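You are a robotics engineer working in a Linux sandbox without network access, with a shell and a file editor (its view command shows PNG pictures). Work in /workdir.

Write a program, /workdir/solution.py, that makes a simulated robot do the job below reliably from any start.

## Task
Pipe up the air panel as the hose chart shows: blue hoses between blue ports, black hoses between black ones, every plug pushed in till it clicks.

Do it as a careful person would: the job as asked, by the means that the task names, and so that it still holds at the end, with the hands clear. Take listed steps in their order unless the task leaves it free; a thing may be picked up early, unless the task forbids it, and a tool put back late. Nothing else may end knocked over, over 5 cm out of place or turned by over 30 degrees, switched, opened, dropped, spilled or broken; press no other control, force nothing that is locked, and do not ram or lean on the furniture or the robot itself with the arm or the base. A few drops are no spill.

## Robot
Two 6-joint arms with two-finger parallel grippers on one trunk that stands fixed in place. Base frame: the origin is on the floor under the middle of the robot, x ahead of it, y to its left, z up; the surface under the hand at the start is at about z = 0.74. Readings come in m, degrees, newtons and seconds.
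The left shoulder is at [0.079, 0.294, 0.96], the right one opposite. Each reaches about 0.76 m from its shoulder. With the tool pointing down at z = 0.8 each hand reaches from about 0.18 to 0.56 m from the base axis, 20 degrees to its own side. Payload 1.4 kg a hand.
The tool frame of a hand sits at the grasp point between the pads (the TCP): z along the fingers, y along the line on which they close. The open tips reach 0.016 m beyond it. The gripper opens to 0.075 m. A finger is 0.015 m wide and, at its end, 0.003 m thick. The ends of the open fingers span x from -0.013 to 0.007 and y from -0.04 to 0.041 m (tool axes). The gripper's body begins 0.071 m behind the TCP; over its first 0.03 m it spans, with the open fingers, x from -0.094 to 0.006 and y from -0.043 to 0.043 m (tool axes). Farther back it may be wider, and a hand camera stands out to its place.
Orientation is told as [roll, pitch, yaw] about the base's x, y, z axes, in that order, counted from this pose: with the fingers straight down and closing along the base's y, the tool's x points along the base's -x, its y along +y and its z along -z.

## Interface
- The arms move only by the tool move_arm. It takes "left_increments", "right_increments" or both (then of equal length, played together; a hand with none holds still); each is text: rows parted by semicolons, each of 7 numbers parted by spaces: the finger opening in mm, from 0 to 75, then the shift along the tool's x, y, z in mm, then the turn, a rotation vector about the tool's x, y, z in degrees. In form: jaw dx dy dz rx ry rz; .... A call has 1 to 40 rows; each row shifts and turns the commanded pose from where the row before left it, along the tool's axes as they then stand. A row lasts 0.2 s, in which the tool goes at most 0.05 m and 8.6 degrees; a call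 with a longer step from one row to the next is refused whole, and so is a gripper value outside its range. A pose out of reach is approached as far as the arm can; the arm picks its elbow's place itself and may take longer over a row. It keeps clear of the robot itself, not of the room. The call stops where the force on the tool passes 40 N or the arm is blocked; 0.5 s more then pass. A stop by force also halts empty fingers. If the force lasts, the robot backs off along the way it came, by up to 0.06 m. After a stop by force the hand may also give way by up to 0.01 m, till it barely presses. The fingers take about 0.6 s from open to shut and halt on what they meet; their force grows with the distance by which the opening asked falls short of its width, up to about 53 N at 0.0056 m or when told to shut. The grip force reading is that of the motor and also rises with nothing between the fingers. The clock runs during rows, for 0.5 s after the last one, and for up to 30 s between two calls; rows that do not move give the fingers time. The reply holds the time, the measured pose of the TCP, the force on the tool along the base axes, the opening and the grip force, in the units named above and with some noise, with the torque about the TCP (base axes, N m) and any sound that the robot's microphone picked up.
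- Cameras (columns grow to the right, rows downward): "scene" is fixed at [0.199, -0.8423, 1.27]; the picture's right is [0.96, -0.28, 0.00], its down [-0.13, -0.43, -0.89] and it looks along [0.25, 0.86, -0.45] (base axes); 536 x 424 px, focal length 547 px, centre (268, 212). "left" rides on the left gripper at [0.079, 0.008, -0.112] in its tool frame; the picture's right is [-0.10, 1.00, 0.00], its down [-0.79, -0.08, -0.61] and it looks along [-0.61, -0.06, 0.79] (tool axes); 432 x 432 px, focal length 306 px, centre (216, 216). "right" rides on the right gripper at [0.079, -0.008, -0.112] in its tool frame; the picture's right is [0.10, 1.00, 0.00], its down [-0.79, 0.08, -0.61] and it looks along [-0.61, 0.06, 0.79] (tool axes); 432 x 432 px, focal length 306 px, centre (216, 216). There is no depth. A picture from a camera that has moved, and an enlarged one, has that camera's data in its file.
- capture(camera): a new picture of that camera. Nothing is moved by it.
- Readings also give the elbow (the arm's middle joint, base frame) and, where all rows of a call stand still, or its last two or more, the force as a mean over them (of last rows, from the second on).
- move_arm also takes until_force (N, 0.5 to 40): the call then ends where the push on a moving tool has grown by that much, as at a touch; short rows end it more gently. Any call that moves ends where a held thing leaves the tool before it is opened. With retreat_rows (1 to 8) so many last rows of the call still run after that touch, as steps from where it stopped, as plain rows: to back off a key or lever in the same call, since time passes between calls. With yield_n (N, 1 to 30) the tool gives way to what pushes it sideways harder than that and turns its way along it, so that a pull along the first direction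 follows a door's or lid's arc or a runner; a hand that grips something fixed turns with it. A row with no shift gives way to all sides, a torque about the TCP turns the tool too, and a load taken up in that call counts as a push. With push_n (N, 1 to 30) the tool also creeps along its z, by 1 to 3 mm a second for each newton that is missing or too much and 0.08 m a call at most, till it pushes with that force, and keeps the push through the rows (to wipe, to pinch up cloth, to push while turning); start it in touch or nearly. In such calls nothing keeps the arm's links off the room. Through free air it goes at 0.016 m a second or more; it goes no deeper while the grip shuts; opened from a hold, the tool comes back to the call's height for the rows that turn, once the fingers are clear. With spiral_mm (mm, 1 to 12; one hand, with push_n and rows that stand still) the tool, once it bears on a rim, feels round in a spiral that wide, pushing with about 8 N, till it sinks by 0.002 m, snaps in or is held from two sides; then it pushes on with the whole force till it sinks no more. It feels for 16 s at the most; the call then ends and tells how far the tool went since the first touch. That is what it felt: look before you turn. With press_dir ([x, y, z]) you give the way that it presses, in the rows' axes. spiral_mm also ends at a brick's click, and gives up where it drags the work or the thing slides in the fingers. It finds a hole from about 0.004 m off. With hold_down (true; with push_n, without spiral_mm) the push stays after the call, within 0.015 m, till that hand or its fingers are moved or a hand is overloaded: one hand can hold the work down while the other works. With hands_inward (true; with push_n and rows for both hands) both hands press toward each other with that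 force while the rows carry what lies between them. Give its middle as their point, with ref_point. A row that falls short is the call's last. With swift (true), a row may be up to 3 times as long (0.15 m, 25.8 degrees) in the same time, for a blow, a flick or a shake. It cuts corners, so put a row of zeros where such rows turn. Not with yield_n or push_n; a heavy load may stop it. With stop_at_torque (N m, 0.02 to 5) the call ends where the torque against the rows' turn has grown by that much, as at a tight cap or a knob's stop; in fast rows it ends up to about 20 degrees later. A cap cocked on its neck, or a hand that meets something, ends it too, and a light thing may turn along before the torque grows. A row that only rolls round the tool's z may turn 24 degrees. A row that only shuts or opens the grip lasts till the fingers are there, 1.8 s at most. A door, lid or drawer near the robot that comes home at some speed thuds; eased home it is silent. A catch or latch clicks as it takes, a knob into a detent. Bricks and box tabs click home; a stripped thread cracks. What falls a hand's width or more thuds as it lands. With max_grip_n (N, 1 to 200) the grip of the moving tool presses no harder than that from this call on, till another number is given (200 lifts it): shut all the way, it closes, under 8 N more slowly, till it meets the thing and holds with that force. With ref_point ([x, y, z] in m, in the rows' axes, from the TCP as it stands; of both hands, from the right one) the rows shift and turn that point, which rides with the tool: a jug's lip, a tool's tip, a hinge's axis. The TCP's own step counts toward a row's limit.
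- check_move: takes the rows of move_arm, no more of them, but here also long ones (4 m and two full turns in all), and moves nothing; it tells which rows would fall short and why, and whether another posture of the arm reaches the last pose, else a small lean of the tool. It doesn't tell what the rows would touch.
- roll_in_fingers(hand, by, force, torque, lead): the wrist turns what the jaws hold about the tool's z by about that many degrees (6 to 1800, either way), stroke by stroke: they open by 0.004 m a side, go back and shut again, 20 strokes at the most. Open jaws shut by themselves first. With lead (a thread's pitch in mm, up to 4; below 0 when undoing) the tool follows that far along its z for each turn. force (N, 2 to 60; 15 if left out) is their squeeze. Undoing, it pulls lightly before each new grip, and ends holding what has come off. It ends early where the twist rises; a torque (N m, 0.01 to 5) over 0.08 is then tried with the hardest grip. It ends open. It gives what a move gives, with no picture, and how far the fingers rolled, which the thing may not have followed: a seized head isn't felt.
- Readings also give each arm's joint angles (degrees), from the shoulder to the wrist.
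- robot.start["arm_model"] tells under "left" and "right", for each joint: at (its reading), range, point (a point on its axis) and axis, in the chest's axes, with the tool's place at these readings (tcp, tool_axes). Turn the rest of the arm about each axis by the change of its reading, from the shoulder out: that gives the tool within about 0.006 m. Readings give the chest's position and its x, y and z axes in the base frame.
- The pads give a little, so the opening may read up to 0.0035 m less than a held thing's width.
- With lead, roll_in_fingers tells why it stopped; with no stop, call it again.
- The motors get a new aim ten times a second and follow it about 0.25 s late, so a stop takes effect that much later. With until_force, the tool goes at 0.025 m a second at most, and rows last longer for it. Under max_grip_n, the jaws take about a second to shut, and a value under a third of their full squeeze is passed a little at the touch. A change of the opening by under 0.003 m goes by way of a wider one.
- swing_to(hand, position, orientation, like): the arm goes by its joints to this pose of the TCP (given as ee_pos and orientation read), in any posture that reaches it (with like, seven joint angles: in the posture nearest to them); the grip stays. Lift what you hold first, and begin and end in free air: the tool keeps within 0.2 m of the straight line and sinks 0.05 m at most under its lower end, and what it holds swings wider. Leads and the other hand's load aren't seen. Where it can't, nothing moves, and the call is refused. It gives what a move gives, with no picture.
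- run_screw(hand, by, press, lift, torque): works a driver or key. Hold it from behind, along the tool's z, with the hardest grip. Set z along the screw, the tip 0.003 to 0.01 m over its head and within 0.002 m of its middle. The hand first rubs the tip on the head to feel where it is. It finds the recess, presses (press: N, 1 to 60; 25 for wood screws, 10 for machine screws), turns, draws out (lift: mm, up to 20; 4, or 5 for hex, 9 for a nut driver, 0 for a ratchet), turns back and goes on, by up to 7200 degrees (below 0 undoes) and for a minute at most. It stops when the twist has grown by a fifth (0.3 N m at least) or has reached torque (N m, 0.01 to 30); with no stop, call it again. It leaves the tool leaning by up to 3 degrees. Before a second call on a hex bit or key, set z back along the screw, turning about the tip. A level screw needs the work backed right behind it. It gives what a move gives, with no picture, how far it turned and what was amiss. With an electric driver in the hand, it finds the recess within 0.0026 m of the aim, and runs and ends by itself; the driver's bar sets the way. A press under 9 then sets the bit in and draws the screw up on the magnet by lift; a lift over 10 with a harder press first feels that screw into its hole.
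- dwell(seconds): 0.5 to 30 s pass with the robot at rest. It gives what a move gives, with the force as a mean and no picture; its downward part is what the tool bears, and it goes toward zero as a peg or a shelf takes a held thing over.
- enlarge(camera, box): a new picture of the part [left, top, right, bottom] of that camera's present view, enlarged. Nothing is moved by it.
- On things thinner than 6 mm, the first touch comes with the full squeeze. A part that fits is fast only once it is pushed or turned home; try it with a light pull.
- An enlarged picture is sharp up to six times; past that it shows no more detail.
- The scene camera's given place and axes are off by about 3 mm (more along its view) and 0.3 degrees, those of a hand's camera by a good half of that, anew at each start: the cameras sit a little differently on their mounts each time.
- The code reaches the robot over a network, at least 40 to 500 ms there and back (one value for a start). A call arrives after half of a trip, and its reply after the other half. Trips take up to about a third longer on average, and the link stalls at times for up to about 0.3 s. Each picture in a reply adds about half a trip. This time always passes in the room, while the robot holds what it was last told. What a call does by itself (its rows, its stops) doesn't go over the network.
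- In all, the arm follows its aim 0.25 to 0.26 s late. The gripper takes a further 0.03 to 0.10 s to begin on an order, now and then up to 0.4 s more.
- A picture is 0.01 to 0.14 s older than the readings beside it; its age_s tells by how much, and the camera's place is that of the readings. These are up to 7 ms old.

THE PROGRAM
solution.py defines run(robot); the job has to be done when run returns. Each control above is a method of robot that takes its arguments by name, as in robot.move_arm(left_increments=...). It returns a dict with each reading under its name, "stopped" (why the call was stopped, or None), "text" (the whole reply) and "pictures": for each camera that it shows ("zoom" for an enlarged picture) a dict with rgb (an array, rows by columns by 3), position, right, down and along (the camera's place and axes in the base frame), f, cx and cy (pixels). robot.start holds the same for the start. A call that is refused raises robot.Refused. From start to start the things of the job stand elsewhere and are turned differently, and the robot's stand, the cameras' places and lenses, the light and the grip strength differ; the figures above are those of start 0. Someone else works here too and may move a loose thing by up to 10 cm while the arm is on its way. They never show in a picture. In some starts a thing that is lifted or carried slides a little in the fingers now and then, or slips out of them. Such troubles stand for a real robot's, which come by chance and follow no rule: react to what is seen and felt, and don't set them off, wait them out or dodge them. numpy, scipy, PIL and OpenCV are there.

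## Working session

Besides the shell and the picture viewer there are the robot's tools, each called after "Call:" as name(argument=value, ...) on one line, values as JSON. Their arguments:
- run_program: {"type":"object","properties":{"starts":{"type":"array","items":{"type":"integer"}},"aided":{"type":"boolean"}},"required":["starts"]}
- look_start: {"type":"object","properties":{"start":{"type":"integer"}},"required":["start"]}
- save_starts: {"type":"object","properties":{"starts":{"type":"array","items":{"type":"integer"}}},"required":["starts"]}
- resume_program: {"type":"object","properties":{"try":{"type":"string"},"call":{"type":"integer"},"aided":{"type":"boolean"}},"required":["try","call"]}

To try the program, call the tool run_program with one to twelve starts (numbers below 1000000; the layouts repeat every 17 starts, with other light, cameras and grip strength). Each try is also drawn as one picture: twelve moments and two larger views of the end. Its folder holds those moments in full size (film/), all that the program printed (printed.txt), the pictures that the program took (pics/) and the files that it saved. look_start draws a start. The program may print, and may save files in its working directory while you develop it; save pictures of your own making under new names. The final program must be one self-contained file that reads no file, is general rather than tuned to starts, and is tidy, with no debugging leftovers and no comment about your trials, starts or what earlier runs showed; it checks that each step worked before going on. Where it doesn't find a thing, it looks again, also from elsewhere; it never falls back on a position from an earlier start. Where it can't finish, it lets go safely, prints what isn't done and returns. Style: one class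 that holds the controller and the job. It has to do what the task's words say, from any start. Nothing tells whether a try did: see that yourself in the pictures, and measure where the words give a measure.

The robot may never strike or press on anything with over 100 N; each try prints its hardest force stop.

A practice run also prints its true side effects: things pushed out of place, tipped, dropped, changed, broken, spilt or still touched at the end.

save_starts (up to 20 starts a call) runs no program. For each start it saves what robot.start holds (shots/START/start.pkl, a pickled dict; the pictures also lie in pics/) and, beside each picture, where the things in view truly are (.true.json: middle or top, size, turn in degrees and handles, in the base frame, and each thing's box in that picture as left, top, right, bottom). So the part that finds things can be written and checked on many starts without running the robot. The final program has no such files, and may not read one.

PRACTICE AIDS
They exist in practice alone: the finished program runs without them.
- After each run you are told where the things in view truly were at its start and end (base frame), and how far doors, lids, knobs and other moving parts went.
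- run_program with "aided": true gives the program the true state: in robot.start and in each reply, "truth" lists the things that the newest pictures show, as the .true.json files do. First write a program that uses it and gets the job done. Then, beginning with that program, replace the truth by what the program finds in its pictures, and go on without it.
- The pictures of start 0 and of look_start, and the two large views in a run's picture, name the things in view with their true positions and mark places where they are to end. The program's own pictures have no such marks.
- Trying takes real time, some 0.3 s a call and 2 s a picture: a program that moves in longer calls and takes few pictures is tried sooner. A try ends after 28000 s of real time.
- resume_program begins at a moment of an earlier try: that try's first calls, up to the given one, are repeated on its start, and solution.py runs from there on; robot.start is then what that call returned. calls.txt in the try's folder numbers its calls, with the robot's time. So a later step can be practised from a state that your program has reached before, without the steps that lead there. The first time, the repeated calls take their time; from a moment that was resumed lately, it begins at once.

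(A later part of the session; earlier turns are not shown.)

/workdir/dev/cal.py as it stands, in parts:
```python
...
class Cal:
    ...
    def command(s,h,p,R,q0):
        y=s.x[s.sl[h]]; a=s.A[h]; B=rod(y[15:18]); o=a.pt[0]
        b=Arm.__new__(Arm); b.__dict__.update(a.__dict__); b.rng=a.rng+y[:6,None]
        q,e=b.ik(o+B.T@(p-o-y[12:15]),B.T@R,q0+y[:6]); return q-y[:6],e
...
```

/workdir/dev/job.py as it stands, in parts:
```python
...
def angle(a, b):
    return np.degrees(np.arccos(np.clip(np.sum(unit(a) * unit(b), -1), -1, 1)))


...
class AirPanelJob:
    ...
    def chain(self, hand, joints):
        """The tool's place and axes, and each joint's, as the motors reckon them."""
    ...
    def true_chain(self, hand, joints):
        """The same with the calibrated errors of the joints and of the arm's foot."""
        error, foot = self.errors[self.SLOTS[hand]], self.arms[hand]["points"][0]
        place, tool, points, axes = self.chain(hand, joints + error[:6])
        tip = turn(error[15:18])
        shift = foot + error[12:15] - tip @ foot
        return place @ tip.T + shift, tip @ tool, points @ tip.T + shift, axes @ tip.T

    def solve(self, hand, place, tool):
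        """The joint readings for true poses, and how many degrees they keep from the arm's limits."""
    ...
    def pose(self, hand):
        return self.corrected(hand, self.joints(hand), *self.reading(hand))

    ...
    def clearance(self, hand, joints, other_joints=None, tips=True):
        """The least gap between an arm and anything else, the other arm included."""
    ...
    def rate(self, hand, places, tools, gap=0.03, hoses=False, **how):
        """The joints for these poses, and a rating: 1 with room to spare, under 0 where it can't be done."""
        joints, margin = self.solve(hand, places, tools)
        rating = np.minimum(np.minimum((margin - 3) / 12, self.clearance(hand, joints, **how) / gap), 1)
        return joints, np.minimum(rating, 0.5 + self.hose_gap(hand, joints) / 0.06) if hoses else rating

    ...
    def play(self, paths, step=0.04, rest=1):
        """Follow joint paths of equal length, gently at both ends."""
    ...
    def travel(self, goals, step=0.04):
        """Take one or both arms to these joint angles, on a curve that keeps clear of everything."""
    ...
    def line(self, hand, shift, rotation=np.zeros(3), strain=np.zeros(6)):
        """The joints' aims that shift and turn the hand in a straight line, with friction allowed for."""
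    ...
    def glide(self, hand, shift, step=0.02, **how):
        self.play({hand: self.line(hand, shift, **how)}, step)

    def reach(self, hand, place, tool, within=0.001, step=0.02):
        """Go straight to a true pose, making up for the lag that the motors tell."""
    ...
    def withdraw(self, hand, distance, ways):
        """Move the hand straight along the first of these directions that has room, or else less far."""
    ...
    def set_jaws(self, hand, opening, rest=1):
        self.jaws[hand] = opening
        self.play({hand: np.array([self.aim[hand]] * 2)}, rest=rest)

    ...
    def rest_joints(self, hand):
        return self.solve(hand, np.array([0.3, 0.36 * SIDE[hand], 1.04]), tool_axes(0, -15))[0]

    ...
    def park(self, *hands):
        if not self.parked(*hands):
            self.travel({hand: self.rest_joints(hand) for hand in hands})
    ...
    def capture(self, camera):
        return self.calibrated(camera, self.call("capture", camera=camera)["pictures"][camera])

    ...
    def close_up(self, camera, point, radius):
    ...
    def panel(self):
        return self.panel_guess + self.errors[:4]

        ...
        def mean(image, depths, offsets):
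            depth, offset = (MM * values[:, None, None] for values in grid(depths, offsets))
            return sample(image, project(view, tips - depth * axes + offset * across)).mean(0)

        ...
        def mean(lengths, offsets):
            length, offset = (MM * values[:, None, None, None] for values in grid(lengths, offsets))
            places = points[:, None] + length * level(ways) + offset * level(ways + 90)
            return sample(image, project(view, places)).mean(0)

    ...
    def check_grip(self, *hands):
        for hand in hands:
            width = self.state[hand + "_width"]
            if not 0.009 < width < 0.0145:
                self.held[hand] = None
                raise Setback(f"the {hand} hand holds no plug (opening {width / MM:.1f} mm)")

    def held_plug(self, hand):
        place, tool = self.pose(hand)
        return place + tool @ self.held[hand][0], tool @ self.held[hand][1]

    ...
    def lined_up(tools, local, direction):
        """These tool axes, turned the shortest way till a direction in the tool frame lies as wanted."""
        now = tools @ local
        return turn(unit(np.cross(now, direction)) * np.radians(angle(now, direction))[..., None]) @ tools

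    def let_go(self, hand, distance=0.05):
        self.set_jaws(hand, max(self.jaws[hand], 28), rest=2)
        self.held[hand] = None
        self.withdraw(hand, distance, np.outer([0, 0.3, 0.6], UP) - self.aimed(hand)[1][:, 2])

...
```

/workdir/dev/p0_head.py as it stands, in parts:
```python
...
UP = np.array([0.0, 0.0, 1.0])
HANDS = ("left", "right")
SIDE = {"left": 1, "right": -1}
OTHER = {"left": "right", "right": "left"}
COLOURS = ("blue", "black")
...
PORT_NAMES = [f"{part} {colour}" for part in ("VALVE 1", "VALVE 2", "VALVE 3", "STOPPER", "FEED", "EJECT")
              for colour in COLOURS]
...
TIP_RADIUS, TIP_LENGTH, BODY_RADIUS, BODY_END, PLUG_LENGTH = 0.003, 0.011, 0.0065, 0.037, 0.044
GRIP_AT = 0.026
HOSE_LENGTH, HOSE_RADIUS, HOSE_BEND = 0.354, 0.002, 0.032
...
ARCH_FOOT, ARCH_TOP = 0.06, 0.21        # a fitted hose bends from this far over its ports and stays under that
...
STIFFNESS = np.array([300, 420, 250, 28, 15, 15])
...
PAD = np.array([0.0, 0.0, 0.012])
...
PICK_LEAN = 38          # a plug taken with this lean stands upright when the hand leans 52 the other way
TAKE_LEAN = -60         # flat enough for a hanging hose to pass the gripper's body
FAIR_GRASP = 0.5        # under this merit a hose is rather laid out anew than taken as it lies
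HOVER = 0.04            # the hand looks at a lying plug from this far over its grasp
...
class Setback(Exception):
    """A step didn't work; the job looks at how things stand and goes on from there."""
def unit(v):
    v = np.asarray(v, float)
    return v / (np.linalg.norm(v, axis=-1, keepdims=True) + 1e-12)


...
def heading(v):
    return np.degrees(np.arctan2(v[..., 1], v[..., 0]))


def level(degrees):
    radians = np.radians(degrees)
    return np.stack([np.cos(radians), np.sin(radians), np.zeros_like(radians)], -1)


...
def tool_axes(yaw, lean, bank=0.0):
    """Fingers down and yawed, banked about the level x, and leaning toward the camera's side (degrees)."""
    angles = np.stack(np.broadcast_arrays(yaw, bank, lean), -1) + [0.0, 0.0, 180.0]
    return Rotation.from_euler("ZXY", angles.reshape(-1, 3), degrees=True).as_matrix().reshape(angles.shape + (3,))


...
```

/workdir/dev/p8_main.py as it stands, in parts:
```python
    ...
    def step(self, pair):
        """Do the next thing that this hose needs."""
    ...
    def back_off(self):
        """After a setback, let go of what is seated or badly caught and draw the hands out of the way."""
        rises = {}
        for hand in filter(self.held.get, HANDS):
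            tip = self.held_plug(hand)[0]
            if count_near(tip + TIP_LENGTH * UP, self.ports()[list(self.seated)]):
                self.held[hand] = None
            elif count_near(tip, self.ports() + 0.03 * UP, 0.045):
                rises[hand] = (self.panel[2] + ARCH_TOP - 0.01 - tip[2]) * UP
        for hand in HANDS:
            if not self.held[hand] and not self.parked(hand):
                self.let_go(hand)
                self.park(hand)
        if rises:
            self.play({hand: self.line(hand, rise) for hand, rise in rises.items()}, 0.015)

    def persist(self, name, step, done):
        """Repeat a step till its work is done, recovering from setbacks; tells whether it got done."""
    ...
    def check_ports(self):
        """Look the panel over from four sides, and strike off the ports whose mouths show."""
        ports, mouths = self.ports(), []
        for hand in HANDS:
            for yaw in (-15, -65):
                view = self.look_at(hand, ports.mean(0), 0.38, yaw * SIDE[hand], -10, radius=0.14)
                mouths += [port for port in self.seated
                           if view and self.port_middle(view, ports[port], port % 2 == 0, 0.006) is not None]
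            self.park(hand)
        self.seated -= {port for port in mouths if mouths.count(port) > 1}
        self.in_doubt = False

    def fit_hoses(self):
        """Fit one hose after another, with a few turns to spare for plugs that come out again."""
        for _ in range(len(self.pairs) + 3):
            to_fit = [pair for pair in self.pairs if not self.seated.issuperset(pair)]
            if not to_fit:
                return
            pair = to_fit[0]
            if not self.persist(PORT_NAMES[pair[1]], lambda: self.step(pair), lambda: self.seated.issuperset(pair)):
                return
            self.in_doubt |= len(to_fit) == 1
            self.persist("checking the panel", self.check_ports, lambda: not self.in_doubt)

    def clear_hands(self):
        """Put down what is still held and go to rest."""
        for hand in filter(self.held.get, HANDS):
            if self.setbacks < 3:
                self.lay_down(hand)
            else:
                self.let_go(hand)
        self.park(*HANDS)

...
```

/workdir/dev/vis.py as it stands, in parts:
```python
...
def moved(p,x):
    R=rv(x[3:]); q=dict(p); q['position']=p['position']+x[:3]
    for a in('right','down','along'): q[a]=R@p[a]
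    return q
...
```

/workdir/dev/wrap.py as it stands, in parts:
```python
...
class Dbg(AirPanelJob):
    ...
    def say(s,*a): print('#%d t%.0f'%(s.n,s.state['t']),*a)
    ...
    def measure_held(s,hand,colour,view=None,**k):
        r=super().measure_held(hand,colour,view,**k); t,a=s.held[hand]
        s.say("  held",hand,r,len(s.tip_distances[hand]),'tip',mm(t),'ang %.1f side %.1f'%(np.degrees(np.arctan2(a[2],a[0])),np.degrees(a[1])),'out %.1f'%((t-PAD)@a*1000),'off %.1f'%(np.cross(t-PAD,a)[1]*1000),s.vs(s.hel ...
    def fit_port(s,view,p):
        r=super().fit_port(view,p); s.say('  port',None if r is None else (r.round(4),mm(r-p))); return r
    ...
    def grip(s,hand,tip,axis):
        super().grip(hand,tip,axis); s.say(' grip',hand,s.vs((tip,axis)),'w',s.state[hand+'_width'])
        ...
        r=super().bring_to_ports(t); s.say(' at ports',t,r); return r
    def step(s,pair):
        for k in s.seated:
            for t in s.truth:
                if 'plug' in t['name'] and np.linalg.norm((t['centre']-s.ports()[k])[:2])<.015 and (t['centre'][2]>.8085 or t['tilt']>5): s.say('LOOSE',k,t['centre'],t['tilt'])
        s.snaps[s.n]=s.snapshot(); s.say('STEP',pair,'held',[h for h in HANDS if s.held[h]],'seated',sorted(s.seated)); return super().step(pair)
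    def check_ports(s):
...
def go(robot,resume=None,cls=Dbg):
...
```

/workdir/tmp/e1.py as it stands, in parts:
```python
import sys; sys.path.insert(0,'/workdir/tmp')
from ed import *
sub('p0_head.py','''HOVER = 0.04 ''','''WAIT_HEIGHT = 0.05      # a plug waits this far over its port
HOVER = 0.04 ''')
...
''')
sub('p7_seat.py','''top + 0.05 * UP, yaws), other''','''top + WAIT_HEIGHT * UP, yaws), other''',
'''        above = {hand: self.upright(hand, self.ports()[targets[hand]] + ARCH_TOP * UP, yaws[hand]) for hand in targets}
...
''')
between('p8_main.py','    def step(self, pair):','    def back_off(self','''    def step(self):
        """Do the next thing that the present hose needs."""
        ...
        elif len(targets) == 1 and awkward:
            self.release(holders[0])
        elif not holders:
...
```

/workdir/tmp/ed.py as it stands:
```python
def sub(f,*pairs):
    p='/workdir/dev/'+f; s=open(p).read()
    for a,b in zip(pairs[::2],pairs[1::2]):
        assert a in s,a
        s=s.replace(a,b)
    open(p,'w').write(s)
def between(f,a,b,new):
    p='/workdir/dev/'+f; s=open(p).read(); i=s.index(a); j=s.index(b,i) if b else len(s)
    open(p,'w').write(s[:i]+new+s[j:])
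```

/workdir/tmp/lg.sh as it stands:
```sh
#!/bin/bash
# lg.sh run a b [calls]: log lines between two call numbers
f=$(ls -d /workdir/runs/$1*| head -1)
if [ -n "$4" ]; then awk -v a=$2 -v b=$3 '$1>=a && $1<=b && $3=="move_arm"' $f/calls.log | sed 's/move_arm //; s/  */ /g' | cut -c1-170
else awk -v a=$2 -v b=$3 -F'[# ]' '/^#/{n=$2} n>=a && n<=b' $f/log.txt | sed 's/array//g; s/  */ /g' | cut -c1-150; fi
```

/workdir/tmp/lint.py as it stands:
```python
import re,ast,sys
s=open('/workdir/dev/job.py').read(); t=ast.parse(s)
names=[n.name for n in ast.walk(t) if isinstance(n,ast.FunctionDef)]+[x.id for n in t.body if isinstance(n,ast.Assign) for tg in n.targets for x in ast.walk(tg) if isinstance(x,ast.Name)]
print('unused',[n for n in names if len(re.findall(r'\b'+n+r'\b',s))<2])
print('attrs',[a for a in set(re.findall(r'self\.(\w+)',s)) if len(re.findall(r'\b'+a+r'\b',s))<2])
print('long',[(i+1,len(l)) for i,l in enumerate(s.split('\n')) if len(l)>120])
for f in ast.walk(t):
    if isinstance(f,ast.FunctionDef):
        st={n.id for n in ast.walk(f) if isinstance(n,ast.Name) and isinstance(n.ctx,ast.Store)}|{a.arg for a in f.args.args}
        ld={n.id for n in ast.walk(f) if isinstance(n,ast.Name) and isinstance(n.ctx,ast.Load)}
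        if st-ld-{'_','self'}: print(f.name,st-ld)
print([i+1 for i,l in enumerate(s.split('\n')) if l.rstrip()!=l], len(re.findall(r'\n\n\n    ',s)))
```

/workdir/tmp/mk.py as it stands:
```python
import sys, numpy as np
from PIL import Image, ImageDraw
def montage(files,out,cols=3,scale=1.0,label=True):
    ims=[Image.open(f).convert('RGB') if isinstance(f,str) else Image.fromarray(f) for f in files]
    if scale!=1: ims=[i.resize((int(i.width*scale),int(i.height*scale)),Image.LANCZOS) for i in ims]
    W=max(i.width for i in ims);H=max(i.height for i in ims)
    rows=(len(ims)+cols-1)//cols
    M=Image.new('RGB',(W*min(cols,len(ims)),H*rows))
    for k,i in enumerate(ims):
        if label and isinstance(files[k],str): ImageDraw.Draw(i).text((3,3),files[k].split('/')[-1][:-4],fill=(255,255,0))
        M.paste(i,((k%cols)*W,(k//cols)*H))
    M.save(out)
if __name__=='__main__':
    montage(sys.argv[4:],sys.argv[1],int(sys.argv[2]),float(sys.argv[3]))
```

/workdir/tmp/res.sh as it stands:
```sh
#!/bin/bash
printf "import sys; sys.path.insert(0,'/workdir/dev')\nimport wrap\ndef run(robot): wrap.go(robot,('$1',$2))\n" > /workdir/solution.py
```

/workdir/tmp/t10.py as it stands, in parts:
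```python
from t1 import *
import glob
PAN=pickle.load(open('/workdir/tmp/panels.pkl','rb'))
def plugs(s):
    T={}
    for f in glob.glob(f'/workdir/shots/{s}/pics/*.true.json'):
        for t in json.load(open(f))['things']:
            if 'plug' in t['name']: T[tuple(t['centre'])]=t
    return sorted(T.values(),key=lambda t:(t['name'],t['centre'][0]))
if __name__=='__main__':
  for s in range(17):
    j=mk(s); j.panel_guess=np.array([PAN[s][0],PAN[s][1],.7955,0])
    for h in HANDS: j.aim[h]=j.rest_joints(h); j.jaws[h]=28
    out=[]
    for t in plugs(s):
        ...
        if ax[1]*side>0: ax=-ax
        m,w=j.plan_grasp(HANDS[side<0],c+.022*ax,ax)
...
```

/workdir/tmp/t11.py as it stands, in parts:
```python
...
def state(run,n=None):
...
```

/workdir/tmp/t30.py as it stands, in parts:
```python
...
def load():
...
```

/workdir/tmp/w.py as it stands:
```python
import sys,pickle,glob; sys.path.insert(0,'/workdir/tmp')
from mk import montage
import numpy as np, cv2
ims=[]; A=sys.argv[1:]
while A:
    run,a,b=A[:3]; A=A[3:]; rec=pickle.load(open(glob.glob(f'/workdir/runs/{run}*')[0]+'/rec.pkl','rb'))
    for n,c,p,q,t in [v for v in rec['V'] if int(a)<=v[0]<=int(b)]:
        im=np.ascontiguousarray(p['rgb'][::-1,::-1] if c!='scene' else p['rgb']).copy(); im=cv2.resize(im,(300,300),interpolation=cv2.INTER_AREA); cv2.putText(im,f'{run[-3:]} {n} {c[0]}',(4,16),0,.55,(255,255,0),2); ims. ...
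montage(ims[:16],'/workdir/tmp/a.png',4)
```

```bash
cd /workdir; python3 - <<'E'
s=open('tmp/e1.py').read()
i=s.index("sub('p7_seat.py'"); j=s.index("between('p8_main.py'")
s=s[:i]+s[j:]
s=s.replace("self.release(holders[0])","self.leave(holders[0])")
open('tmp/e1.py','w').write(s)
E
python3 tmp/e1.py; cat > dev/p7_seat.py <<'E'

    # ---------------------------------------------------------------- seating a plug

    def upright(self, plug, point, yaw):
        """The pose that stands a plug, as it is held, upright with its tip at this point."""
        tools = self.lined_up(tool_axes(yaw, PICK_LEAN - 90), plug[1], -UP)
        return point - tools @ plug[0], tools

    def plan_seating(self, hand, plug, port):
        """Yaws for seating a plug in this port, with the joints to wait over it and their merits."""
        yaws, top = SIDE[hand] * np.arange(-110, 31, 7), self.ports()[port]
        away = self.rest_joints(OTHER[hand])
        joints, merit = self.rate(hand, *self.upright(plug, top + WAIT_HEIGHT * UP, yaws), other_joints=away)
        merit = np.minimum(merit, (self.solve(hand, *self.upright(plug, top + ARCH_TOP * UP, yaws))[1] - 3) / 6)
        down = self.rate(hand, *self.upright(plug, top - TIP_LENGTH * UP, yaws), 0.02, other_joints=away, tips=False)[1]
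        merit = np.minimum(merit, down)
        for other in self.ports()[list(self.seated - {port})]:
            behind = np.clip((top - other) @ level(yaws).T, 0, 0.16)[:, None]
            merit = np.minimum(merit, np.linalg.norm(top - behind * level(yaws) - other, axis=1) / 0.03)
        return yaws, joints, merit - abs(SIDE[hand] * yaws + (50, 50, 20, 80)[self.tries[port] % 4]) / 200

    def carrying_height(self):
        """How far over the ports a plug is moved.  A hose that is fast at one end would catch on a rising hand."""
        return WAIT_HEIGHT + 0.01 if self.seated.intersection(self.pair) else ARCH_TOP

    def bring_to_ports(self, targets):
        """Carry the held plugs over the fitted hoses and down to their ports; gives each hand's yaw."""
        plans = {hand: self.plan_seating(hand, self.held[hand], port) for hand, port in targets.items()}
        if len(plans) == 2:
            (_, left, left_merit), (_, right, right_merit) = plans["left"], plans["right"]
            apart = self.clearance("left", np.broadcast_to(left[:, None], (len(left), *right.shape)), right)
            merit = np.minimum(np.minimum.outer(left_merit, right_merit), apart / 0.02)
            merit = merit + 0.2 * np.add.outer(left_merit, right_merit)
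            picks = dict(zip(HANDS, np.unravel_index(merit.argmax(), merit.shape)))
        else:
            picks = {hand: plan[2].argmax() for hand, plan in plans.items()}
        yaws, height = {hand: plans[hand][0][k] for hand, k in picks.items()}, self.carrying_height()
        self.travel({hand: self.solve(hand, *self.upright(self.held[hand], self.ports()[port] + height * UP, yaws[hand]))[0]
                     for hand, port in targets.items()}, 0.02)
        self.check_grip(*targets)
        for hand, port in targets.items():
            self.measure_held(hand, COLOURS[port % 2], slants=SWINGS if self.tries[port] else (0,))
        self.play({hand: self.line(hand, (WAIT_HEIGHT - height) * UP) for hand in targets}, 0.02)
        self.check_grip(*targets)
        return yaws

    def line_up(self, hand, port, yaw, offset):
        """Guide the plug's tip by camera till it stands just over the port; gives the point aimed at."""
        colour, tops = COLOURS[port % 2], [self.ports()[port]]
        top = tops[0]
        self.measure_held(hand, colour)
        for look, height in enumerate((0.018, 0.007, 0.007, 0.012, 0.007, 0.007)):
            self.reach(hand, *self.upright(self.held[hand], top + offset + height * UP, yaw), step=0.012)
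            self.check_grip(hand)
            view = self.close_up(hand, top + (0.008 + height / 2) * UP, 0.026 + height / 2)
            seen = self.fit_port(view, top)
            if seen is not None:
                # A look tells the port's direction well but its distance poorly, so that is averaged.
                tops.append(seen)
                ray = unit(seen - view["position"])
                top = seen + ray * (ray @ (np.mean(tops, axis=0) - seen))
            sure = self.measure_held(hand, colour, view) and len(tops) > 1 or look > 3
            if sure and height < 0.01 and np.linalg.norm((self.held_plug(hand)[0] - top - offset)[:2]) < 0.0013:
                break
        if len(tops) == 1 and self.tries[port] < 5:
            raise Setback(f"the port {PORT_NAMES[port]} isn't to be seen")
        return top + offset

    def press(self, hand, top, forces, done):
        """Press straight down through the plug over this point, by these steps of force till done, then ease off."""
        slack, depth = self.aim[hand] - self.joints(hand), self.held_plug(hand)[0][2]
        try:
            for force in itertools.takewhile(lambda _: not done(), forces):
                tip, (_, _, points, axes) = self.held_plug(hand)[0], self.true_chain(hand, self.joints(hand))
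                strain = force * (np.cross(tip - points, axes) @ UP) / STIFFNESS
                self.glide(hand, 0.7 * (top - tip) * [1, 1, 0] + (tip[2] - depth) * UP, 0.005, strain=strain)
                depth = tip[2]
        finally:
            self.play({hand: np.array([self.aim[hand], self.joints(hand) + slack])}, step=0.01)

    def push_home(self, hand, port, top):
        """Lower the plug into the port and press harder and harder till it clicks."""
        clicks = self.clicks
        try:
            self.glide(hand, top - 0.005 * UP - self.held_plug(hand)[0], step=0.004)
            self.press(hand, top, (6, 5, 4, 4, 4, 3), lambda: self.clicks > clicks)
        finally:
            if self.clicks > clicks:
                self.seated.add(port)

    def seat(self, hand, port, yaw):
        ahead = (0, 0, -0.002, 0.002, -0.004)[self.tries[port] % 5]
        self.tries[port] += 1
        self.push_home(hand, port, self.line_up(hand, port, yaw, ahead * level(yaw)))
        if port not in self.seated:
            self.glide(hand, 0.02 * UP, 0.005)
            raise Setback(f"the plug doesn't click into {PORT_NAMES[port]}")
        self.leave(hand)

    def leave(self, hand):
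        """Let go, back away, rise over the fitted hoses and go to rest."""
        self.let_go(hand, 0.1)
        place, tool = self.pose(hand)
        rise = max(self.panel[2] + ARCH_TOP - place[2], 0.02)
        self.withdraw(hand, rise, UP + np.outer([0, -0.2, 0.1], level(heading(tool[:, 2]))))
        self.park(hand)

    def unplug(self, hand, port):
        """Draw the seated end of a hose out again, so that its loose end can be hung up and taken."""
        tip, axis = self.ports()[port] - TIP_LENGTH * UP, -UP @ tool_axes(0, PICK_LEAN - 90)
        plug, self.jaws[hand], self.in_doubt = (PAD + GRIP_AT * axis, axis), 28, True
        yaws, _, merit = self.plan_seating(hand, plug, port)
        place, tool = self.upright(plug, tip, yaws[merit.argmax()])
        behind = place - 0.04 * tool[:, 2]
        self.travel({hand: self.solve(hand, behind + (ARCH_TOP - 0.03) * UP, tool)[0]})
        self.reach(hand, behind, tool, 0.002)
        self.reach(hand, place, tool, step=0.008)
        self.grip(hand, tip, -UP)
        self.check_grip(hand)

        def is_out():
            return self.held_plug(hand)[0][2] > tip[2] + 0.7 * TIP_LENGTH

        self.press(hand, tip, (-8, -5, -5, -4, -4), is_out)
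        if not is_out():
            raise Setback(f"the plug doesn't come out of {PORT_NAMES[port]}")
        self.seated.remove(port)
        self.in_doubt, self.takes_left = False, 3
        self.withdraw(hand, HOSE_LENGTH, UP + np.outer([0, 0.2], [-1, SIDE[hand], 0]))
        self.check_grip(hand)
        self.measure_held(hand, COLOURS[port % 2], slants=SWINGS)
E
cat > tmp/e2.py <<'E'
import sys; sys.path.insert(0,'/workdir/tmp')
from ed import *
sub('p0_head.py','''FAIR_GRASP =''','''SWINGS = np.arange(-36, 49, 12)         # the angles by which a plug may have swung in the fingers
FAIR_GRASP =''')
sub('p7_seat.py','''        self.travel({hand: self.solve(hand, *self.upright(self.held[hand], self.ports()[port] + height * UP, yaws[hand]))[0]
                     for hand, port in targets.items()}, 0.02)
''','''        above = {hand: self.upright(self.held[hand], self.ports()[port] + height * UP, yaws[hand])
                 for hand, port in targets.items()}
        self.travel({hand: self.solve(hand, *above[hand])[0] for hand in targets}, 0.02)
''')
sub('p8_main.py','''(self.panel[2] + ARCH_TOP - 0.01 - tip[2]) * UP''','''(self.panel[2] + self.carrying_height() - 0.005 - tip[2]) * UP''',
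'''                self.let_go(hand)
                self.park(hand)
        if rises''','''                self.leave(hand)
        if rises''',
'''        """Look the panel over from four sides, and strike off the ports whose mouths show."""
        ports, mouths = self.ports(), []
        for hand in HANDS:
            for yaw in (-15, -65):
''','''        """Look the panel over from four sides, and strike off the ports whose mouths show."""
        ports, mouths, free = self.ports(), [], [hand for hand in HANDS if not self.held[hand]]
        for hand in free:
            for yaw in np.linspace(-15, -65, 4 // len(free)):
''','''            pair = to_fit[0]
            if not self.persist(PORT_NAMES[pair[1]], lambda: self.step(pair), lambda: self.seated.issuperset(pair)):
''','''            self.pair = to_fit[0]
            if not self.persist(PORT_NAMES[self.pair[1]], self.step, lambda: self.seated.issuperset(self.pair)):
''','''            if self.setbacks < 3:
''','''            if self.setbacks < 3 and not self.seated.intersection(self.pair):
''')
sub('wrap.py','def step(s,pair):','def step(s):\n        pair=s.pair','super().step(pair)','super().step()')
E
python3 tmp/e2.py; python3 dev/build.py; python3 tmp/lint.py; tmp/res.sh 038_start3416 209
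```

```text
unused ['__init__']
attrs []
long []
[] 0
```

Call:
resume_program(try="038_start3416", call=209, aided=true)

```text
start 3416: the program ran to its end; ended at 642 s after 140 calls; force stops 3, the hardest at 48 N; side effects: blue hose is still touched; picture: runs/040_start3416/film.png
truly, at the start (base frame, m): blue air hose middle [0.223, 0.271, 0.743]; blue hose plug middle [0.252, 0.164, 0.746], turned -159.0 degrees; blue hose plug middle [0.288, 0.181, 0.746], turned -157.0 degrees; black air hose middle [0.29, -0.417, 0.743]; black hose plug middle [0.271, -0.308, 0.746], turned 1.0 degrees; black hose plug middle [0.311, -0.308, 0.746], turned 3.0 degrees; blue air hose middle [0.343, 0.266, 0.743]; blue hose plug middle [0.369, 0.158, 0.746], turned -161.0 degrees; blue hose plug middle [0.406, 0.174, 0.746], turned -158.0 degrees; black air hose middle [0.361, -0.419, 0.743]; black hose plug middle [0.347, -0.309, 0.746], turned 5.0 degrees; black hose plug middle [0.387, -0.312, 0.746], turned -3.0 degrees; blue air hose middle [0.482, 0.258, 0.743]; blue hose plug middle [0.482, 0.147, 0.746], turned -174.0 degrees; blue hose plug middle [0.522, 0.154, 0.746], turned -172.0 degrees; black air hose middle [0.432, -0.396, 0.743]
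truly, at the end (base frame, m): blue air hose middle [0.223, 0.271, 0.743]; blue hose plug middle [0.252, 0.164, 0.746], turned -159.0 degrees; blue hose plug middle [0.288, 0.181, 0.746], turned -157.0 degrees; black air hose middle [0.293, -0.417, 0.743]; black hose plug middle [0.271, -0.308, 0.747], turned 0.0 degrees; black hose plug middle [0.311, -0.308, 0.746], turned -178.0 degrees; blue air hose middle [0.343, 0.266, 0.743]; blue hose plug middle [0.369, 0.158, 0.746], turned -161.0 degrees; blue hose plug middle [0.406, 0.174, 0.746], turned -158.0 degrees; black air hose middle [0.404, -0.068, 0.907]; black hose plug middle [0.475, -0.07, 0.807], turned 54.0 degrees; black hose plug middle [0.35, -0.019, 0.807], turned 59.0 degrees; blue air hose middle [0.391, 0.37, 1.029]; blue hose plug middle [0.356, 0.358, 1.007], turned -34.0 degrees; blue hose plug middle [0.39, 0.371, 0.874], turned -36.0 degrees; black air hose middle [0.432, -0.396, 0.743]
```

```bash
cd /workdir; tmp/lg.sh 040_start3416 0 2000 | cut -c1-190 | head -90
```

```text
#209 t366 STEP (0, 8) held [] seated [1, 8, 9]
#215 t380 grip right c [ 0.427 -0.071 0.806] err [-3.5 -1.3 -1.1] tilt 0/1 w 0.0119
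#216 t382 LAG 20 ['press', 'glide', 'play'] ('right', 'aim', ([ 27., 21., 134., -31., 73., -11.]), 'is', ([ 27., 22., 135., -28., 74., -11.]))
#217 t384 LAG 29 ['press', 'glide', 'play'] ('right', 'aim', ([ 27., 20., 134., -32., 73., -11.]), 'is', ([ 27., 22., 134., -27., 74., -11.]))
#218 t385 !! move_arm None pop
#221 t394 held right True 1 tip [20.2 0.9 26.9] ang 36.3 side -0.0 out 25.1 off 0.0 c [ 0.444 -0.057 1.199] err [ 0.8 -1.3 -1.8] tilt 6/6
#221 t394 STEP (0, 8) held ['right'] seated [1, 9]
#221 t394 meeting [ 0.307 -0.281 0.899] holder [ 0.308 -0.328 1.263] yaw -0 bend 81
#227 t417 hanging c [ 0.309 -0.298 0.901] err [-2.3 -7.3 -0.5] tilt 13/15 moved [ 7.1 -15.7 5.7]
#231 t423 hanging c [ 0.308 -0.284 0.898] err [-2.8 -6.1 -0. ] tilt 13/14 moved [ 6.3 -0.9 3.2]
#234 t437 hanging c [ 0.307 -0.281 0.896] err [-4.1 -4.9 -1.6] tilt 14/14 moved [-1.6 4.2 -1.6]
#236 t440 hanging c [ 0.307 -0.28 0.897] err [-3.9 -3.9 -1.5] tilt 14/14 moved [0.1 1.4 0.2]
#237 t442 grip left c [ 0.307 -0.28 0.897] err [ -0.9 -10.9 -1.5] tilt 14/17 w 0.0113
#238 t442 held left True 1 tip [26.9 -0.3 15.5] ang 28.1 side -0.0 out 25.4 off -9.6 c [ 0.304 -0.272 0.897] err [-3.6 -2.7 -1. ] tilt 14/17
#238 t442 STEP (0, 8) held ['left', 'right'] seated [1, 9]
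#241 t453 held left True 2 tip [26.5 -0.2 15.4] ang 25.5 side 0.0 out 25.4 off -8.4 c [0.346 0.012 1.024] err [-1.2 -3.9 -1.2] tilt 3/4
#242 t453 held right True 2 tip [19.7 0.8 27.2] ang 36.4 side -0.0 out 24.9 off 0.5 c [ 0.427 -0.075 1.028] err [-0.9 -1.8 -2.1] tilt 1/1
#243 t457 at ports {'left': 0, 'right': 8} {'left': -47, 'right': 47}
#244 t457 held left True 3 tip [26.5 -0.3 15.2] ang 26.4 side 0.0 out 25.2 off -8.9 c [0.348 0.015 0.865] err [-3.8 -1.6 -2. ] tilt 3/4
#247 t461 port (([0.3472, 0.0141, 0.7944]), ([ 0.6, 0.4, -0.5]))
#247 t461 held left True 4 tip [27.2 -0.1 15. ] ang 25.9 side -0.0 out 25.8 off -9.2 c [0.347 0.014 0.835] err [-2.6 -1.1 -1.2] tilt 0/1
#251 t464 port (([0.3467, 0.0141, 0.7953]), ([-0.4, -0.1, 0.8]))
#251 t464 held left True 5 tip [27. -0.4 14.9] ang 26.5 side -0.0 out 25.4 off -9.5 c [0.347 0.014 0.823] err [-3. -0.6 -0.7] tilt 1/1
#256 t474 !! move_arm None snap
#258 t476 pushed left True calls 7 gap [0.4 0.4 6. ] true miss (ahead,left) [ 0. -0.5] tilt 1
#260 t486 !! move_arm None pop
#261 t489 LAG 25 ['withdraw', 'glide', 'play'] ('left', 'aim', ([ 42., -31., 141., 4., 84., -4.]), 'is', ([ 42., -30., 142., 8., 83., -3.]))
#262 t492 LAG 129 ['park', 'travel', 'play'] ('left', 'aim', ([-15., -8., 98., 75., 84., -16.]), 'is', ([ 4., -14., 111., 57., 70., -21.]))
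#262 t492 !! move_arm stopped in row 10 (left hand): the force on the tool passed its limit at 48 N (the readings are from after the stop); the comman
FEED blue: a move was stopped in row 10 (left hand): the force on the tool passed its limit at 48 N (the readings are from after the stop); the comman
#263 t494 !! move_arm stopped in row 1 (right hand): the force on the tool passed its limit at 48 N (the readings are from after the stop); the comman
FEED blue: a move was stopped in row 1 (right hand): the force on the tool passed its limit at 48 N (the readings are from after the stop); the comman
#263 t494 STEP (0, 8) held ['right'] seated [0, 1, 9]
#272 t506 LAG 44 ['park', 'travel', 'play'] ('left', 'aim', ([-15., -8., 98., 75., 84., -16.]), 'is', ([-10., -6., 97., 76., 76., -22.]))
#272 t506 !! move_arm stopped in row 13 (left hand): the force on the tool passed its limit at 47 N (the readings are from after the stop); the comman
FEED blue: a move was stopped in row 13 (left hand): the force on the tool passed its limit at 47 N (the readings are from after the stop); the comman
#273 t507 LAG 22 ['let_go', 'set_jaws', 'play'] ('left', 'aim', ([-10., -6., 97., 76., 76., -22.]), 'is', ([ -8., -5., 96., 76., 70., -26.]))
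#273 t507 !! move_arm None thud
#274 t508 LAG 20 ['withdraw', 'glide', 'play'] ('left', 'aim', ([-11., -5., 92., 81., 75., -24.]), 'is', ([ -9., -5., 92., 81., 70., -29.]))
#276 t511 LAG 25 ['park', 'travel', 'play'] ('left', 'aim', ([-15., -8., 98., 75., 84., -16.]), 'is', ([-13., -7., 98., 75., 78., -20.]))
#276 t511 STEP (0, 8) held ['right'] seated [0, 1, 9]
FEED blue: the right hand holds no plug (opening 0.0 mm)
#277 t513 LAG 191 ['let_go', 'set_jaws', 'play'] ('right', 'aim', ([ 27., 11., 132., -16., 74., -11.]), 'is', ([ 31., 10., 129., -51., 51., -7.]))
#278 t515 LAG 119 ['withdraw', 'glide', 'play'] ('right', 'aim', ([ 20., -14., 140., 3., 69., -16.]), 'is', ([ 18., -4., 145., -52., 37., -8.]))
#279 t517 LAG 110 ['withdraw', 'glide', 'play'] ('right', 'aim', ([ 20., -16., 136., 9., 69., -16.]), 'is', ([ 16., -10., 145., -48., 35., -8.]))
#280 t520 LAG 126 ['park', 'travel', 'play'] ('right', 'aim', ([-14., -7., 97., 76., 87., -12.]), 'is', ([-19., 2., 105., 46., 43., -30.]))
#280 t520 STEP (0, 8) held [] seated [0, 1, 9]
FEED blue: a move was refused
#285 t530 STEP (0, 8) held [] seated [0, 1, 9]
#291 t544 LAG 39 ['look_at', 'travel', 'play'] ('right', 'aim', ([ 45., -5., 103., 64., 100., 30.]), 'is', ([ 35., -37., 132., 28., 75., 3.]))
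FEED blue: a move was refused
#293 t545 LAG 39 ['let_go', 'set_jaws', 'play'] ('right', 'aim', ([ 45., -5., 103., 64., 100., 30.]), 'is', ([ 35., -38., 132., 28., 75., 4.]))
#294 t548 LAG 37 ['withdraw', 'glide', 'play'] ('right', 'aim', ([ 47., -7., 91., 77., 102., 33.]), 'is', ([ 27., -47., 128., 41., 70., 1.]))
#295 t549 LAG 47 ['withdraw', 'glide', 'play'] ('right', 'aim', ([ 47., -5., 85., 82., 102., 33.]), 'is', ([ 24., -47., 124., 46., 68., -0.]))
#296 t552 LAG 124 ['park', 'travel', 'play'] ('right', 'aim', ([-14., -7., 97., 76., 87., -12.]), 'is', ([-20., 2., 105., 47., 44., -30.]))
#296 t552 STEP (0, 8) held [] seated [0, 1, 9]
FEED blue: a move was refused
#301 t561 STEP (0, 8) held [] seated [0, 1, 9]
#307 t575 LAG 36 ['look_at', 'travel', 'play'] ('right', 'aim', ([ 45., -5., 103., 64., 100., 30.]), 'is', ([ 34., -38., 133., 27., 74., 3.]))
FEED blue: a move was refused
#309 t577 LAG 36 ['let_go', 'set_jaws', 'play'] ('right', 'aim', ([ 45., -5., 103., 64., 100., 30.]), 'is', ([ 34., -38., 133., 27., 75., 3.]))
#310 t579 LAG 38 ['withdraw', 'glide', 'play'] ('right', 'aim', ([ 47., -7., 91., 77., 102., 33.]), 'is', ([ 27., -47., 128., 41., 70., 1.]))
#311 t580 LAG 47 ['withdraw', 'glide', 'play'] ('right', 'aim', ([ 47., -5., 85., 82., 102., 33.]), 'is', ([ 25., -47., 124., 46., 68., 0.]))
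#312 t583 LAG 124 ['park', 'travel', 'play'] ('right', 'aim', ([-14., -7., 97., 76., 87., -12.]), 'is', ([-20., 2., 105., 46., 44., -31.]))
#312 t583 STEP (0, 8) held [] seated [0, 1, 9]
FEED blue: a move was refused
#317 t594 STEP (0, 8) held [] seated [0, 1, 9]
#323 t607 LAG 37 ['look_at', 'travel', 'play'] ('right', 'aim', ([ 45., -5., 103., 64., 100., 30.]), 'is', ([ 35., -38., 133., 28., 75., 3.]))
FEED blue: a move was refused
#325 t609 LAG 37 ['let_go', 'set_jaws', 'play'] ('right', 'aim', ([ 45., -5., 103., 64., 100., 30.]), 'is', ([ 35., -38., 133., 28., 75., 4.]))
#326 t611 LAG 37 ['withdraw', 'glide', 'play'] ('right', 'aim', ([ 47., -7., 91., 77., 102., 33.]), 'is', ([ 28., -47., 128., 41., 70., 2.]))
#327 t612 LAG 48 ['withdraw', 'glide', 'play'] ('right', 'aim', ([ 47., -5., 85., 82., 102., 33.]), 'is', ([ 24., -48., 124., 46., 68., -0.]))
#328 t615 LAG 124 ['park', 'travel', 'play'] ('right', 'aim', ([-14., -7., 97., 76., 87., -12.]), 'is', ([-20., 2., 105., 46., 44., -30.]))
#328 t615 STEP (0, 8) held [] seated [0, 1, 9]
FEED blue: a move was refused
#333 t625 STEP (0, 8) held [] seated [0, 1, 9]
#339 t638 LAG 38 ['look_at', 'travel', 'play'] ('right', 'aim', ([ 45., -5., 103., 64., 100., 30.]), 'is', ([ 35., -38., 132., 28., 75., 4.]))
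FEED blue: a move was refused
#341 t642 LAG 127 ['park', 'travel', 'play'] ('left', 'aim', ([-15., -8., 98., 75., 84., -16.]), 'is', ([-15., -9., 98., 74., 84., -16.])) ('right', '
Not piped up: VALVE 2 blue, VALVE 2 black, VALVE 3 blue, VALVE 3 black, STOPPER blue, STOPPER black, FEED blue, EJECT blue, EJECT black
#341 t642 END seated [0, 1, 9]
```

```bash
cd /workdir; grep -A0 "^26[23] \|^272 " runs/040_start3416/text.log | cut -c1-600; tmp/lg.sh 040_start3416 255 277 c; python3 tmp/w.py 040_start3416 221 271
```

```text
262 {"left joints allow a turn about the tool's z of": '[100.0, -150.0]', 'stops so far': '2, the hardest at 48 N', 'stopped in row 10 (left hand)': 'the force on the tool passed its limit at 48 N (the readings are from after the stop); the commanded pose is now the measured one'}
263 {'left_mean force': '[1.48, -6.15, -3.79]', 'right_mean force': '[-2.73, 8.17, 5.13]', "left joints allow a turn about the tool's z of": '[100.0, -150.0]', 'stops so far': '3, the hardest at 48 N', 'stopped in row 1 (right hand)': 'the force on the tool passed its limit at 48 N (the readings are from after the stop); the commanded pose is now the measured one'}
--
272 {"left joints allow a turn about the tool's z of": '[90.0, -160.0]', 'stops so far': '4, the hardest at 48 N', 'stopped in row 13 (left hand)': 'the force on the tool passed its limit at 47 N (the readings are from after the stop); the commanded pose is now the measured one'}
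255 472.3 | l [0.345 0.016 0.817] lag [ 17.2 -15.7 27.6] F [-3.6, 1.9, 11.4] w 11.3 
256 473.8 | l [0.343 0.016 0.812] lag [ 19.2 -19.5 33.2] F [1.4, -1.7, 9.9] w 11.3 snap
257 475.9 | l [0.345 0.015 0.815] lag [ 1.5 -1.3 1.1] F [-2.8, 2.7, 2.6] w 11.3 
259 482.8 | l [0.345 0.015 0.815] lag [ 1.6 -1.3 1.3] F [0.0, 0.3, 0.7] w 21.6 
260 485.7 | l [0.298 0.063 0.886] lag [ 1.5 -2.1 0.2] F [2.9, -3.6, -3.5] w 21.8 pop
261 488.9 | l [0.286 0.071 0.984] lag [-10.1 5.6 -22.6] F [7.6, -8.8, -13.5] w 21.9 
262 491.6 | l [0.325 0.239 1.007] lag [ 24.1 -123.1 -30.3] F [4.5, -5.9, -1.9] w 21.8 
263 493.7 | l [0.328 0.235 1.007] lag [ 3.3 -4.1 -0.2] F [-2.8, -5.1, -4.3] w 22.8 
264 496.3 | l [0.3 0.03 1. ] lag [-0.3 4.5 -2.9] F [-4.3, 4.2, -2.1] w 22.9 
266 498.1 | l [0.306 0.033 1.002] lag [ 2.4 4.1 -1.2] F [0.0, 0.3, 2.6] w 23.1 
268 499.9 | l [0.311 0.032 1.003] lag [ 4.7 0.5 -0. ] F [-4.3, 4.9, -4.1] w 23.5 
270 502.0 | l [0.341 0.052 1.002] lag [ 1.5 -0.9 -1.5] F [-5.1, 4.0, -2.8] w 23.7 
272 505.7 | l [0.308 0.317 1.035] lag [ 7.8 -43.1 -5.1] F [-3.5, -0.2, 0.0] w 26.5 thud
273 507.0 | l [0.312 0.297 1.035] lag [ 4. -21.2 1. ] F [0.3, -0.2, -0.9] w 26.4 thud
274 508.3 | l [0.309 0.3 1.051] lag [ 4.5 -19.5 -1.4] F [-2.9, -1.9, -3.6] w 26.5 
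275 509.7 | l [0.31 0.303 1.072] lag [ 4.8 -16.7 -0.4] F [-3.2, -1.6, -3.7] w 26.5 
276 511.2 | l [0.307 0.336 1.037] lag [ 7. -24. -2.2] F [3.4, 0.4, 2.1] w 26.5 
277 512.7 | r [0.415 0.03 1.032] lag [ -6.9 109. 157.1] F [0.2, -0.6, -3.4] w 28.1 
```

View /workdir/tmp/a.png

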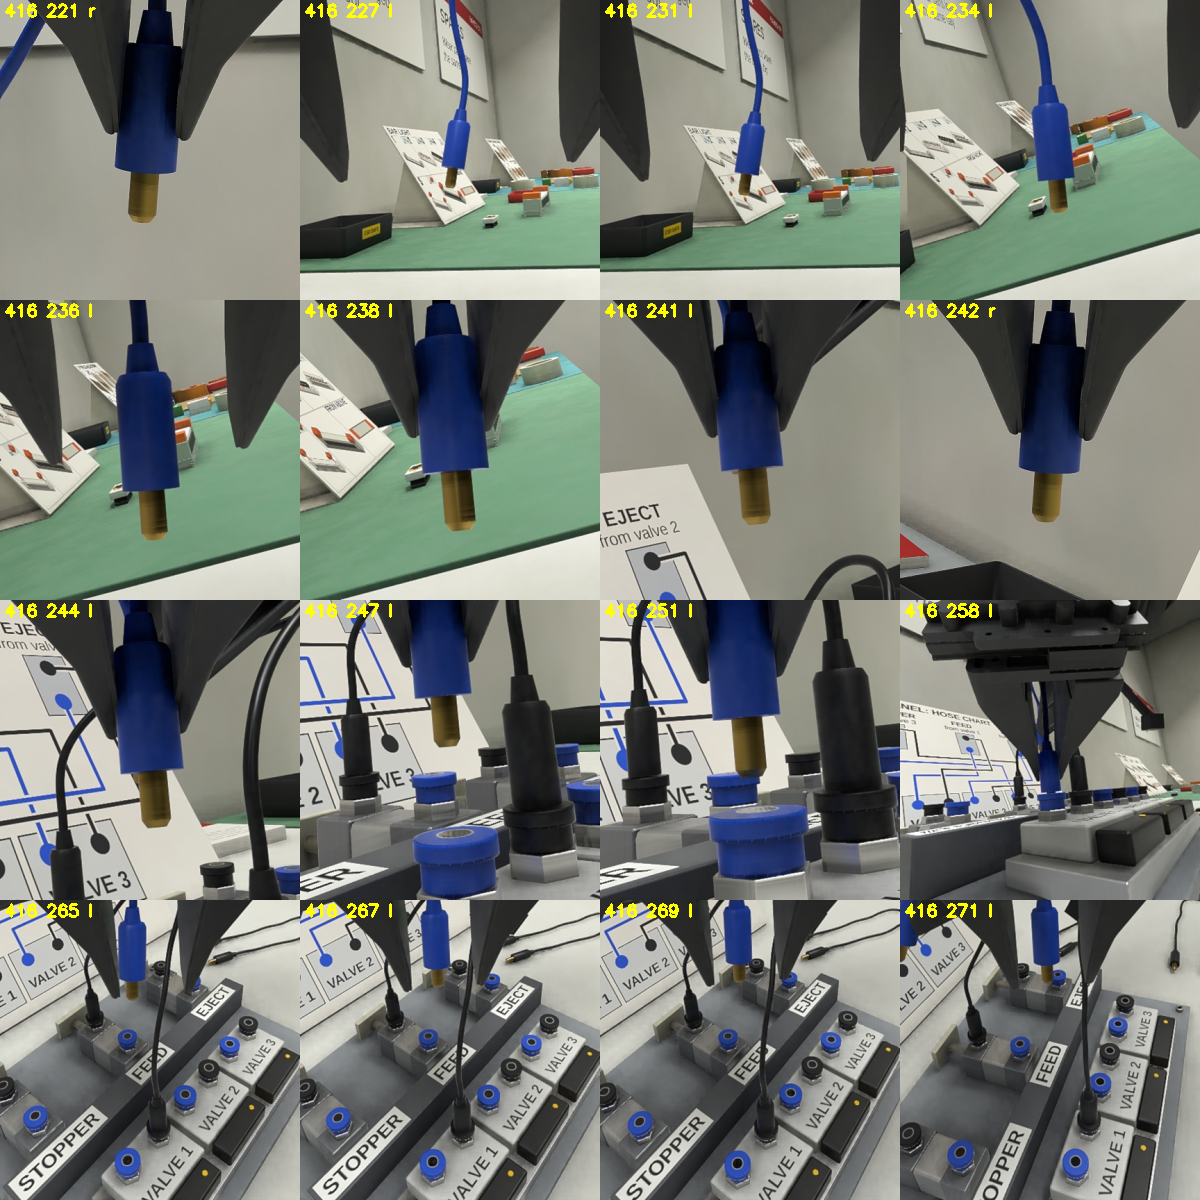

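```bash
cd /workdir
cat tmp/t11.py; cat > tmp/t70.py <<'E'
from t11 import *
import sys,re
R=[]
for d in sorted(sum((glob.glob('/workdir/runs/%s_*'%a) for a in sys.argv[1:]),[])):
    run=d.split('/')[-1]; rec=pickle.load(open(d+'/rec.pkl','rb')); L=open(d+'/log.txt').read().split('\n'); V=rec['V']
    C=open(d+'/calls.log').read().split('\n')
    for i,l in enumerate(L):
        if ' grip ' in l and 'hanging' in L[i-1] and ' held ' in L[i+1]:
            n=int(L[i-1].split()[0][1:]); v=[v for v in V if v[0]==n][0]; hand=v[1]; p=v[2]
            A=np.array([p['right'],p['down'],p['along']]).T
            sg=1 if hand=='right' else -1
            B=np.array([[.1*sg,1,0],[-.79,.08*sg,-.61],[-.61,.06*sg,.79]]).T
            T=A@np.linalg.inv(B)
            m=re.search(r'ang (\S+) side \S+ out (\S+) off (\S+)',L[i+1]); t=re.search(r'tilt (\d+)',L[i-1])
            w=[float(re.search(r'w (\S+)',c).group(1)) for c in C if c and int(c.split()[0])>n+2 and '| '+hand[0] in c and c.count('|')==1]
            w=[x for x in w if x>15][:1]
            R.append((run,n,hand[0],angle(T[:,2],-UP),int(t.group(1)),float(m.group(1)),float(m.group(3)),w))
print(len(R))
a=np.array([r[3:7] for r in R]); print(np.percentile(a,[0,5,25,50,75,95,100],axis=0).round(1))
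for r in sorted(R,key=lambda r:r[3])[:14]: print(r[:3],np.round(r[3:7],1),r[7])
print('deep'); 
for r in sorted(R,key=lambda r:r[6])[:8]: print(r[:3],np.round(r[3:7],1),r[7])
print([ (r[:2],r[7]) for r in R if r[7] and r[7][0]<26.5])
E
cd tmp; python3 t70.py 030 032 033 035 036 038 040
```

```text
from t10 import *
def state(run,n=None):
    rec=pickle.load(open(f'/workdir/runs/{run}/rec.pkl','rb'))
    r=R(); r.start=rec['start']; j=AirPanelJob(r); j.__dict__.update(rec['snaps'][n or max(rec['snaps'])]); return j,rec
if __name__=='__main__':
  j,rec=state('018_start5'); print(j.chart[0],heading(j.chart[1][:,0]))
  print([(n,t['centre'][2],t['tilt']) for n,c,p,q,T in rec['V'] for t in T or [] if 'plug' in t['name'] and np.linalg.norm(np.array(t['centre'])-[.45,.065,.81])<.012][::3])
  j.jaws['left']=28; j.aim['right']=j.rest_joints('right')
  for c,hd in (([.662,.078,.7475],-76),([.7,.091,.7475],-74)):
    c=np.array(c)-[.005,.005,0]
    for sk in (0,15,30,45):
        ax=level(float(hd+sk)); ways=np.column_stack(grid([180,0],np.arange(-50,51,10),np.arange(-48,49,6)))
        pl,T=j.grasp_pose(c+.022*ax,ax,ways.T); q,m=j.solve('left',pl,T); cl=j.clearance('left',q,tips=False); ok=(m>3)&(cl>0)
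        o=np.argsort(abs(ways[:,2])+1000*~ok)[:4]; print(c,sk,[(ways[k].tolist(),round(m[k]),round(cl[k]*1000)) for k in o if ok[k]])Traceback (most recent call last):
  File "/workdir/tmp/t70.py", line 17, in <module>
    R.append((run,n,hand[0],angle(T[:,2],-UP),int(t.group(1)),float(m.group(1)),float(m.group(3)),w))
                                                  ^^^^^^^
AttributeError: 'NoneType' object has no attribute 'group'
```

```bash
cd /workdir/tmp; sed -i "s/int(t.group(1)),/int(t.group(1)) if t else -1,/" t70.py; python3 t70.py 030 032 033 035 036 038 040
```

```text
287
[[52.3 -1.  24.  -9.6]
 [57.7 -1.  29.  -3.8]
 [61.1  1.  30.1 -2.6]
 [62.5  2.  30.5 -1.8]
 [64.   3.  30.9 -1. ]
 [67.9  7.  32.3 -0.1]
 [81.4 20.  39.1  1.5]]
('036_start1703', 430, 'r') [52.3  5.  30.8 -0.7] [28.6]
('033_start170', 489, 'r') [53.2  8.  31.1 -0.8] [27.5]
('036_start1700', 495, 'r') [54.9  6.  29.1 -0.5] [27.9]
('032_start173', 309, 'r') [55.2  4.  29.9 -2.5] [28.3]
('032_start173', 534, 'r') [56.2  1.  30.  -0.7] [27.4]
('036_start1703', 724, 'r') [56.4  1.  29.6 -2. ] [28.4]
('032_start193', 220, 'l') [57.2  1.  37.  -1.6] [27.4]
('040_start3416', 236, 'l') [57.2 14.  28.1 -9.6] [21.6]
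('030_start171', 58, 'l') [57.5  3.  33.1 -2.8] [27.5]
('035_start173', 334, 'r') [57.5  2.  30.4 -0.6] [27.5]
('035_start177', 57, 'l') [57.6  2.  30.8 -2.3] [28.3]
('035_start178', 290, 'r') [57.6  1.  30.6 -2.5] [27.8]
('030_start178', 133, 'r') [57.6  1.  30.2 -1.5] [27.2]
('038_start3408', 442, 'r') [57.7  0.  30.5 -2.5] [27.6]
deep
('040_start3416', 236, 'l') [57.2 14.  28.1 -9.6] [21.6]
('030_start182', 389, 'l') [68.   2.  29.5 -4.9] [27.4]
('033_start182', 61, 'l') [67.9 -1.  30.  -4.6] [28.1]
('033_start193', 68, 'l') [63.2  3.  29.5 -4.6] [28.1]
('038_start3403', 239, 'l') [61.8  1.  30.2 -4.6] [28.3]
('030_start180', 56, 'l') [62.3  2.  29.9 -4.3] [28.3]
('036_start1712', 685, 'l') [68.  16.  27.8 -4.3] [28.1]
('032_start171', 55, 'l') [60.8  2.  28.3 -4.2] [28.5]
[(('040_start3416', 236), [21.6])]
```

```bash
cd /workdir; cat > solution.py <<'E'
import sys; sys.path.insert(0,'/workdir/dev')
import wrap
from wrap import *
class X(Dbg):
    def run(s):
        for h in HANDS:
            s.aim[h]=s.joints(h); s.command[h]=s.chain(h,s.aim[h])[:2]
        s.held['left']=None; s.jaws['left']=28; s.seated.add(0)
        c=s.ports()[0]+.08*UP
        s.close_up('scene',c,.09); s.capture('right'); s.capture('left')
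        for j in (14,40,14,28):
            s.set_jaws('left',j,rest=3); s.say(j,s.state['left_width'],s.state['left_grip_force']); s.close_up('scene',c,.09); s.capture('left')
def run(robot): wrap.go(robot,('040_start3416',238),X)
E
grep -c . runs/040_start3416/calls.txt; sed -n '1,3p;257,261p' runs/040_start3416/calls.txt
```

```text
341
1 0.1 s capture
2 0.7 s enlarge
3 3.6 s move_arm
257 475.9 s move_arm
258 476.1 s capture
259 482.8 s move_arm
260 485.7 s move_arm
261 488.9 s move_arm
```

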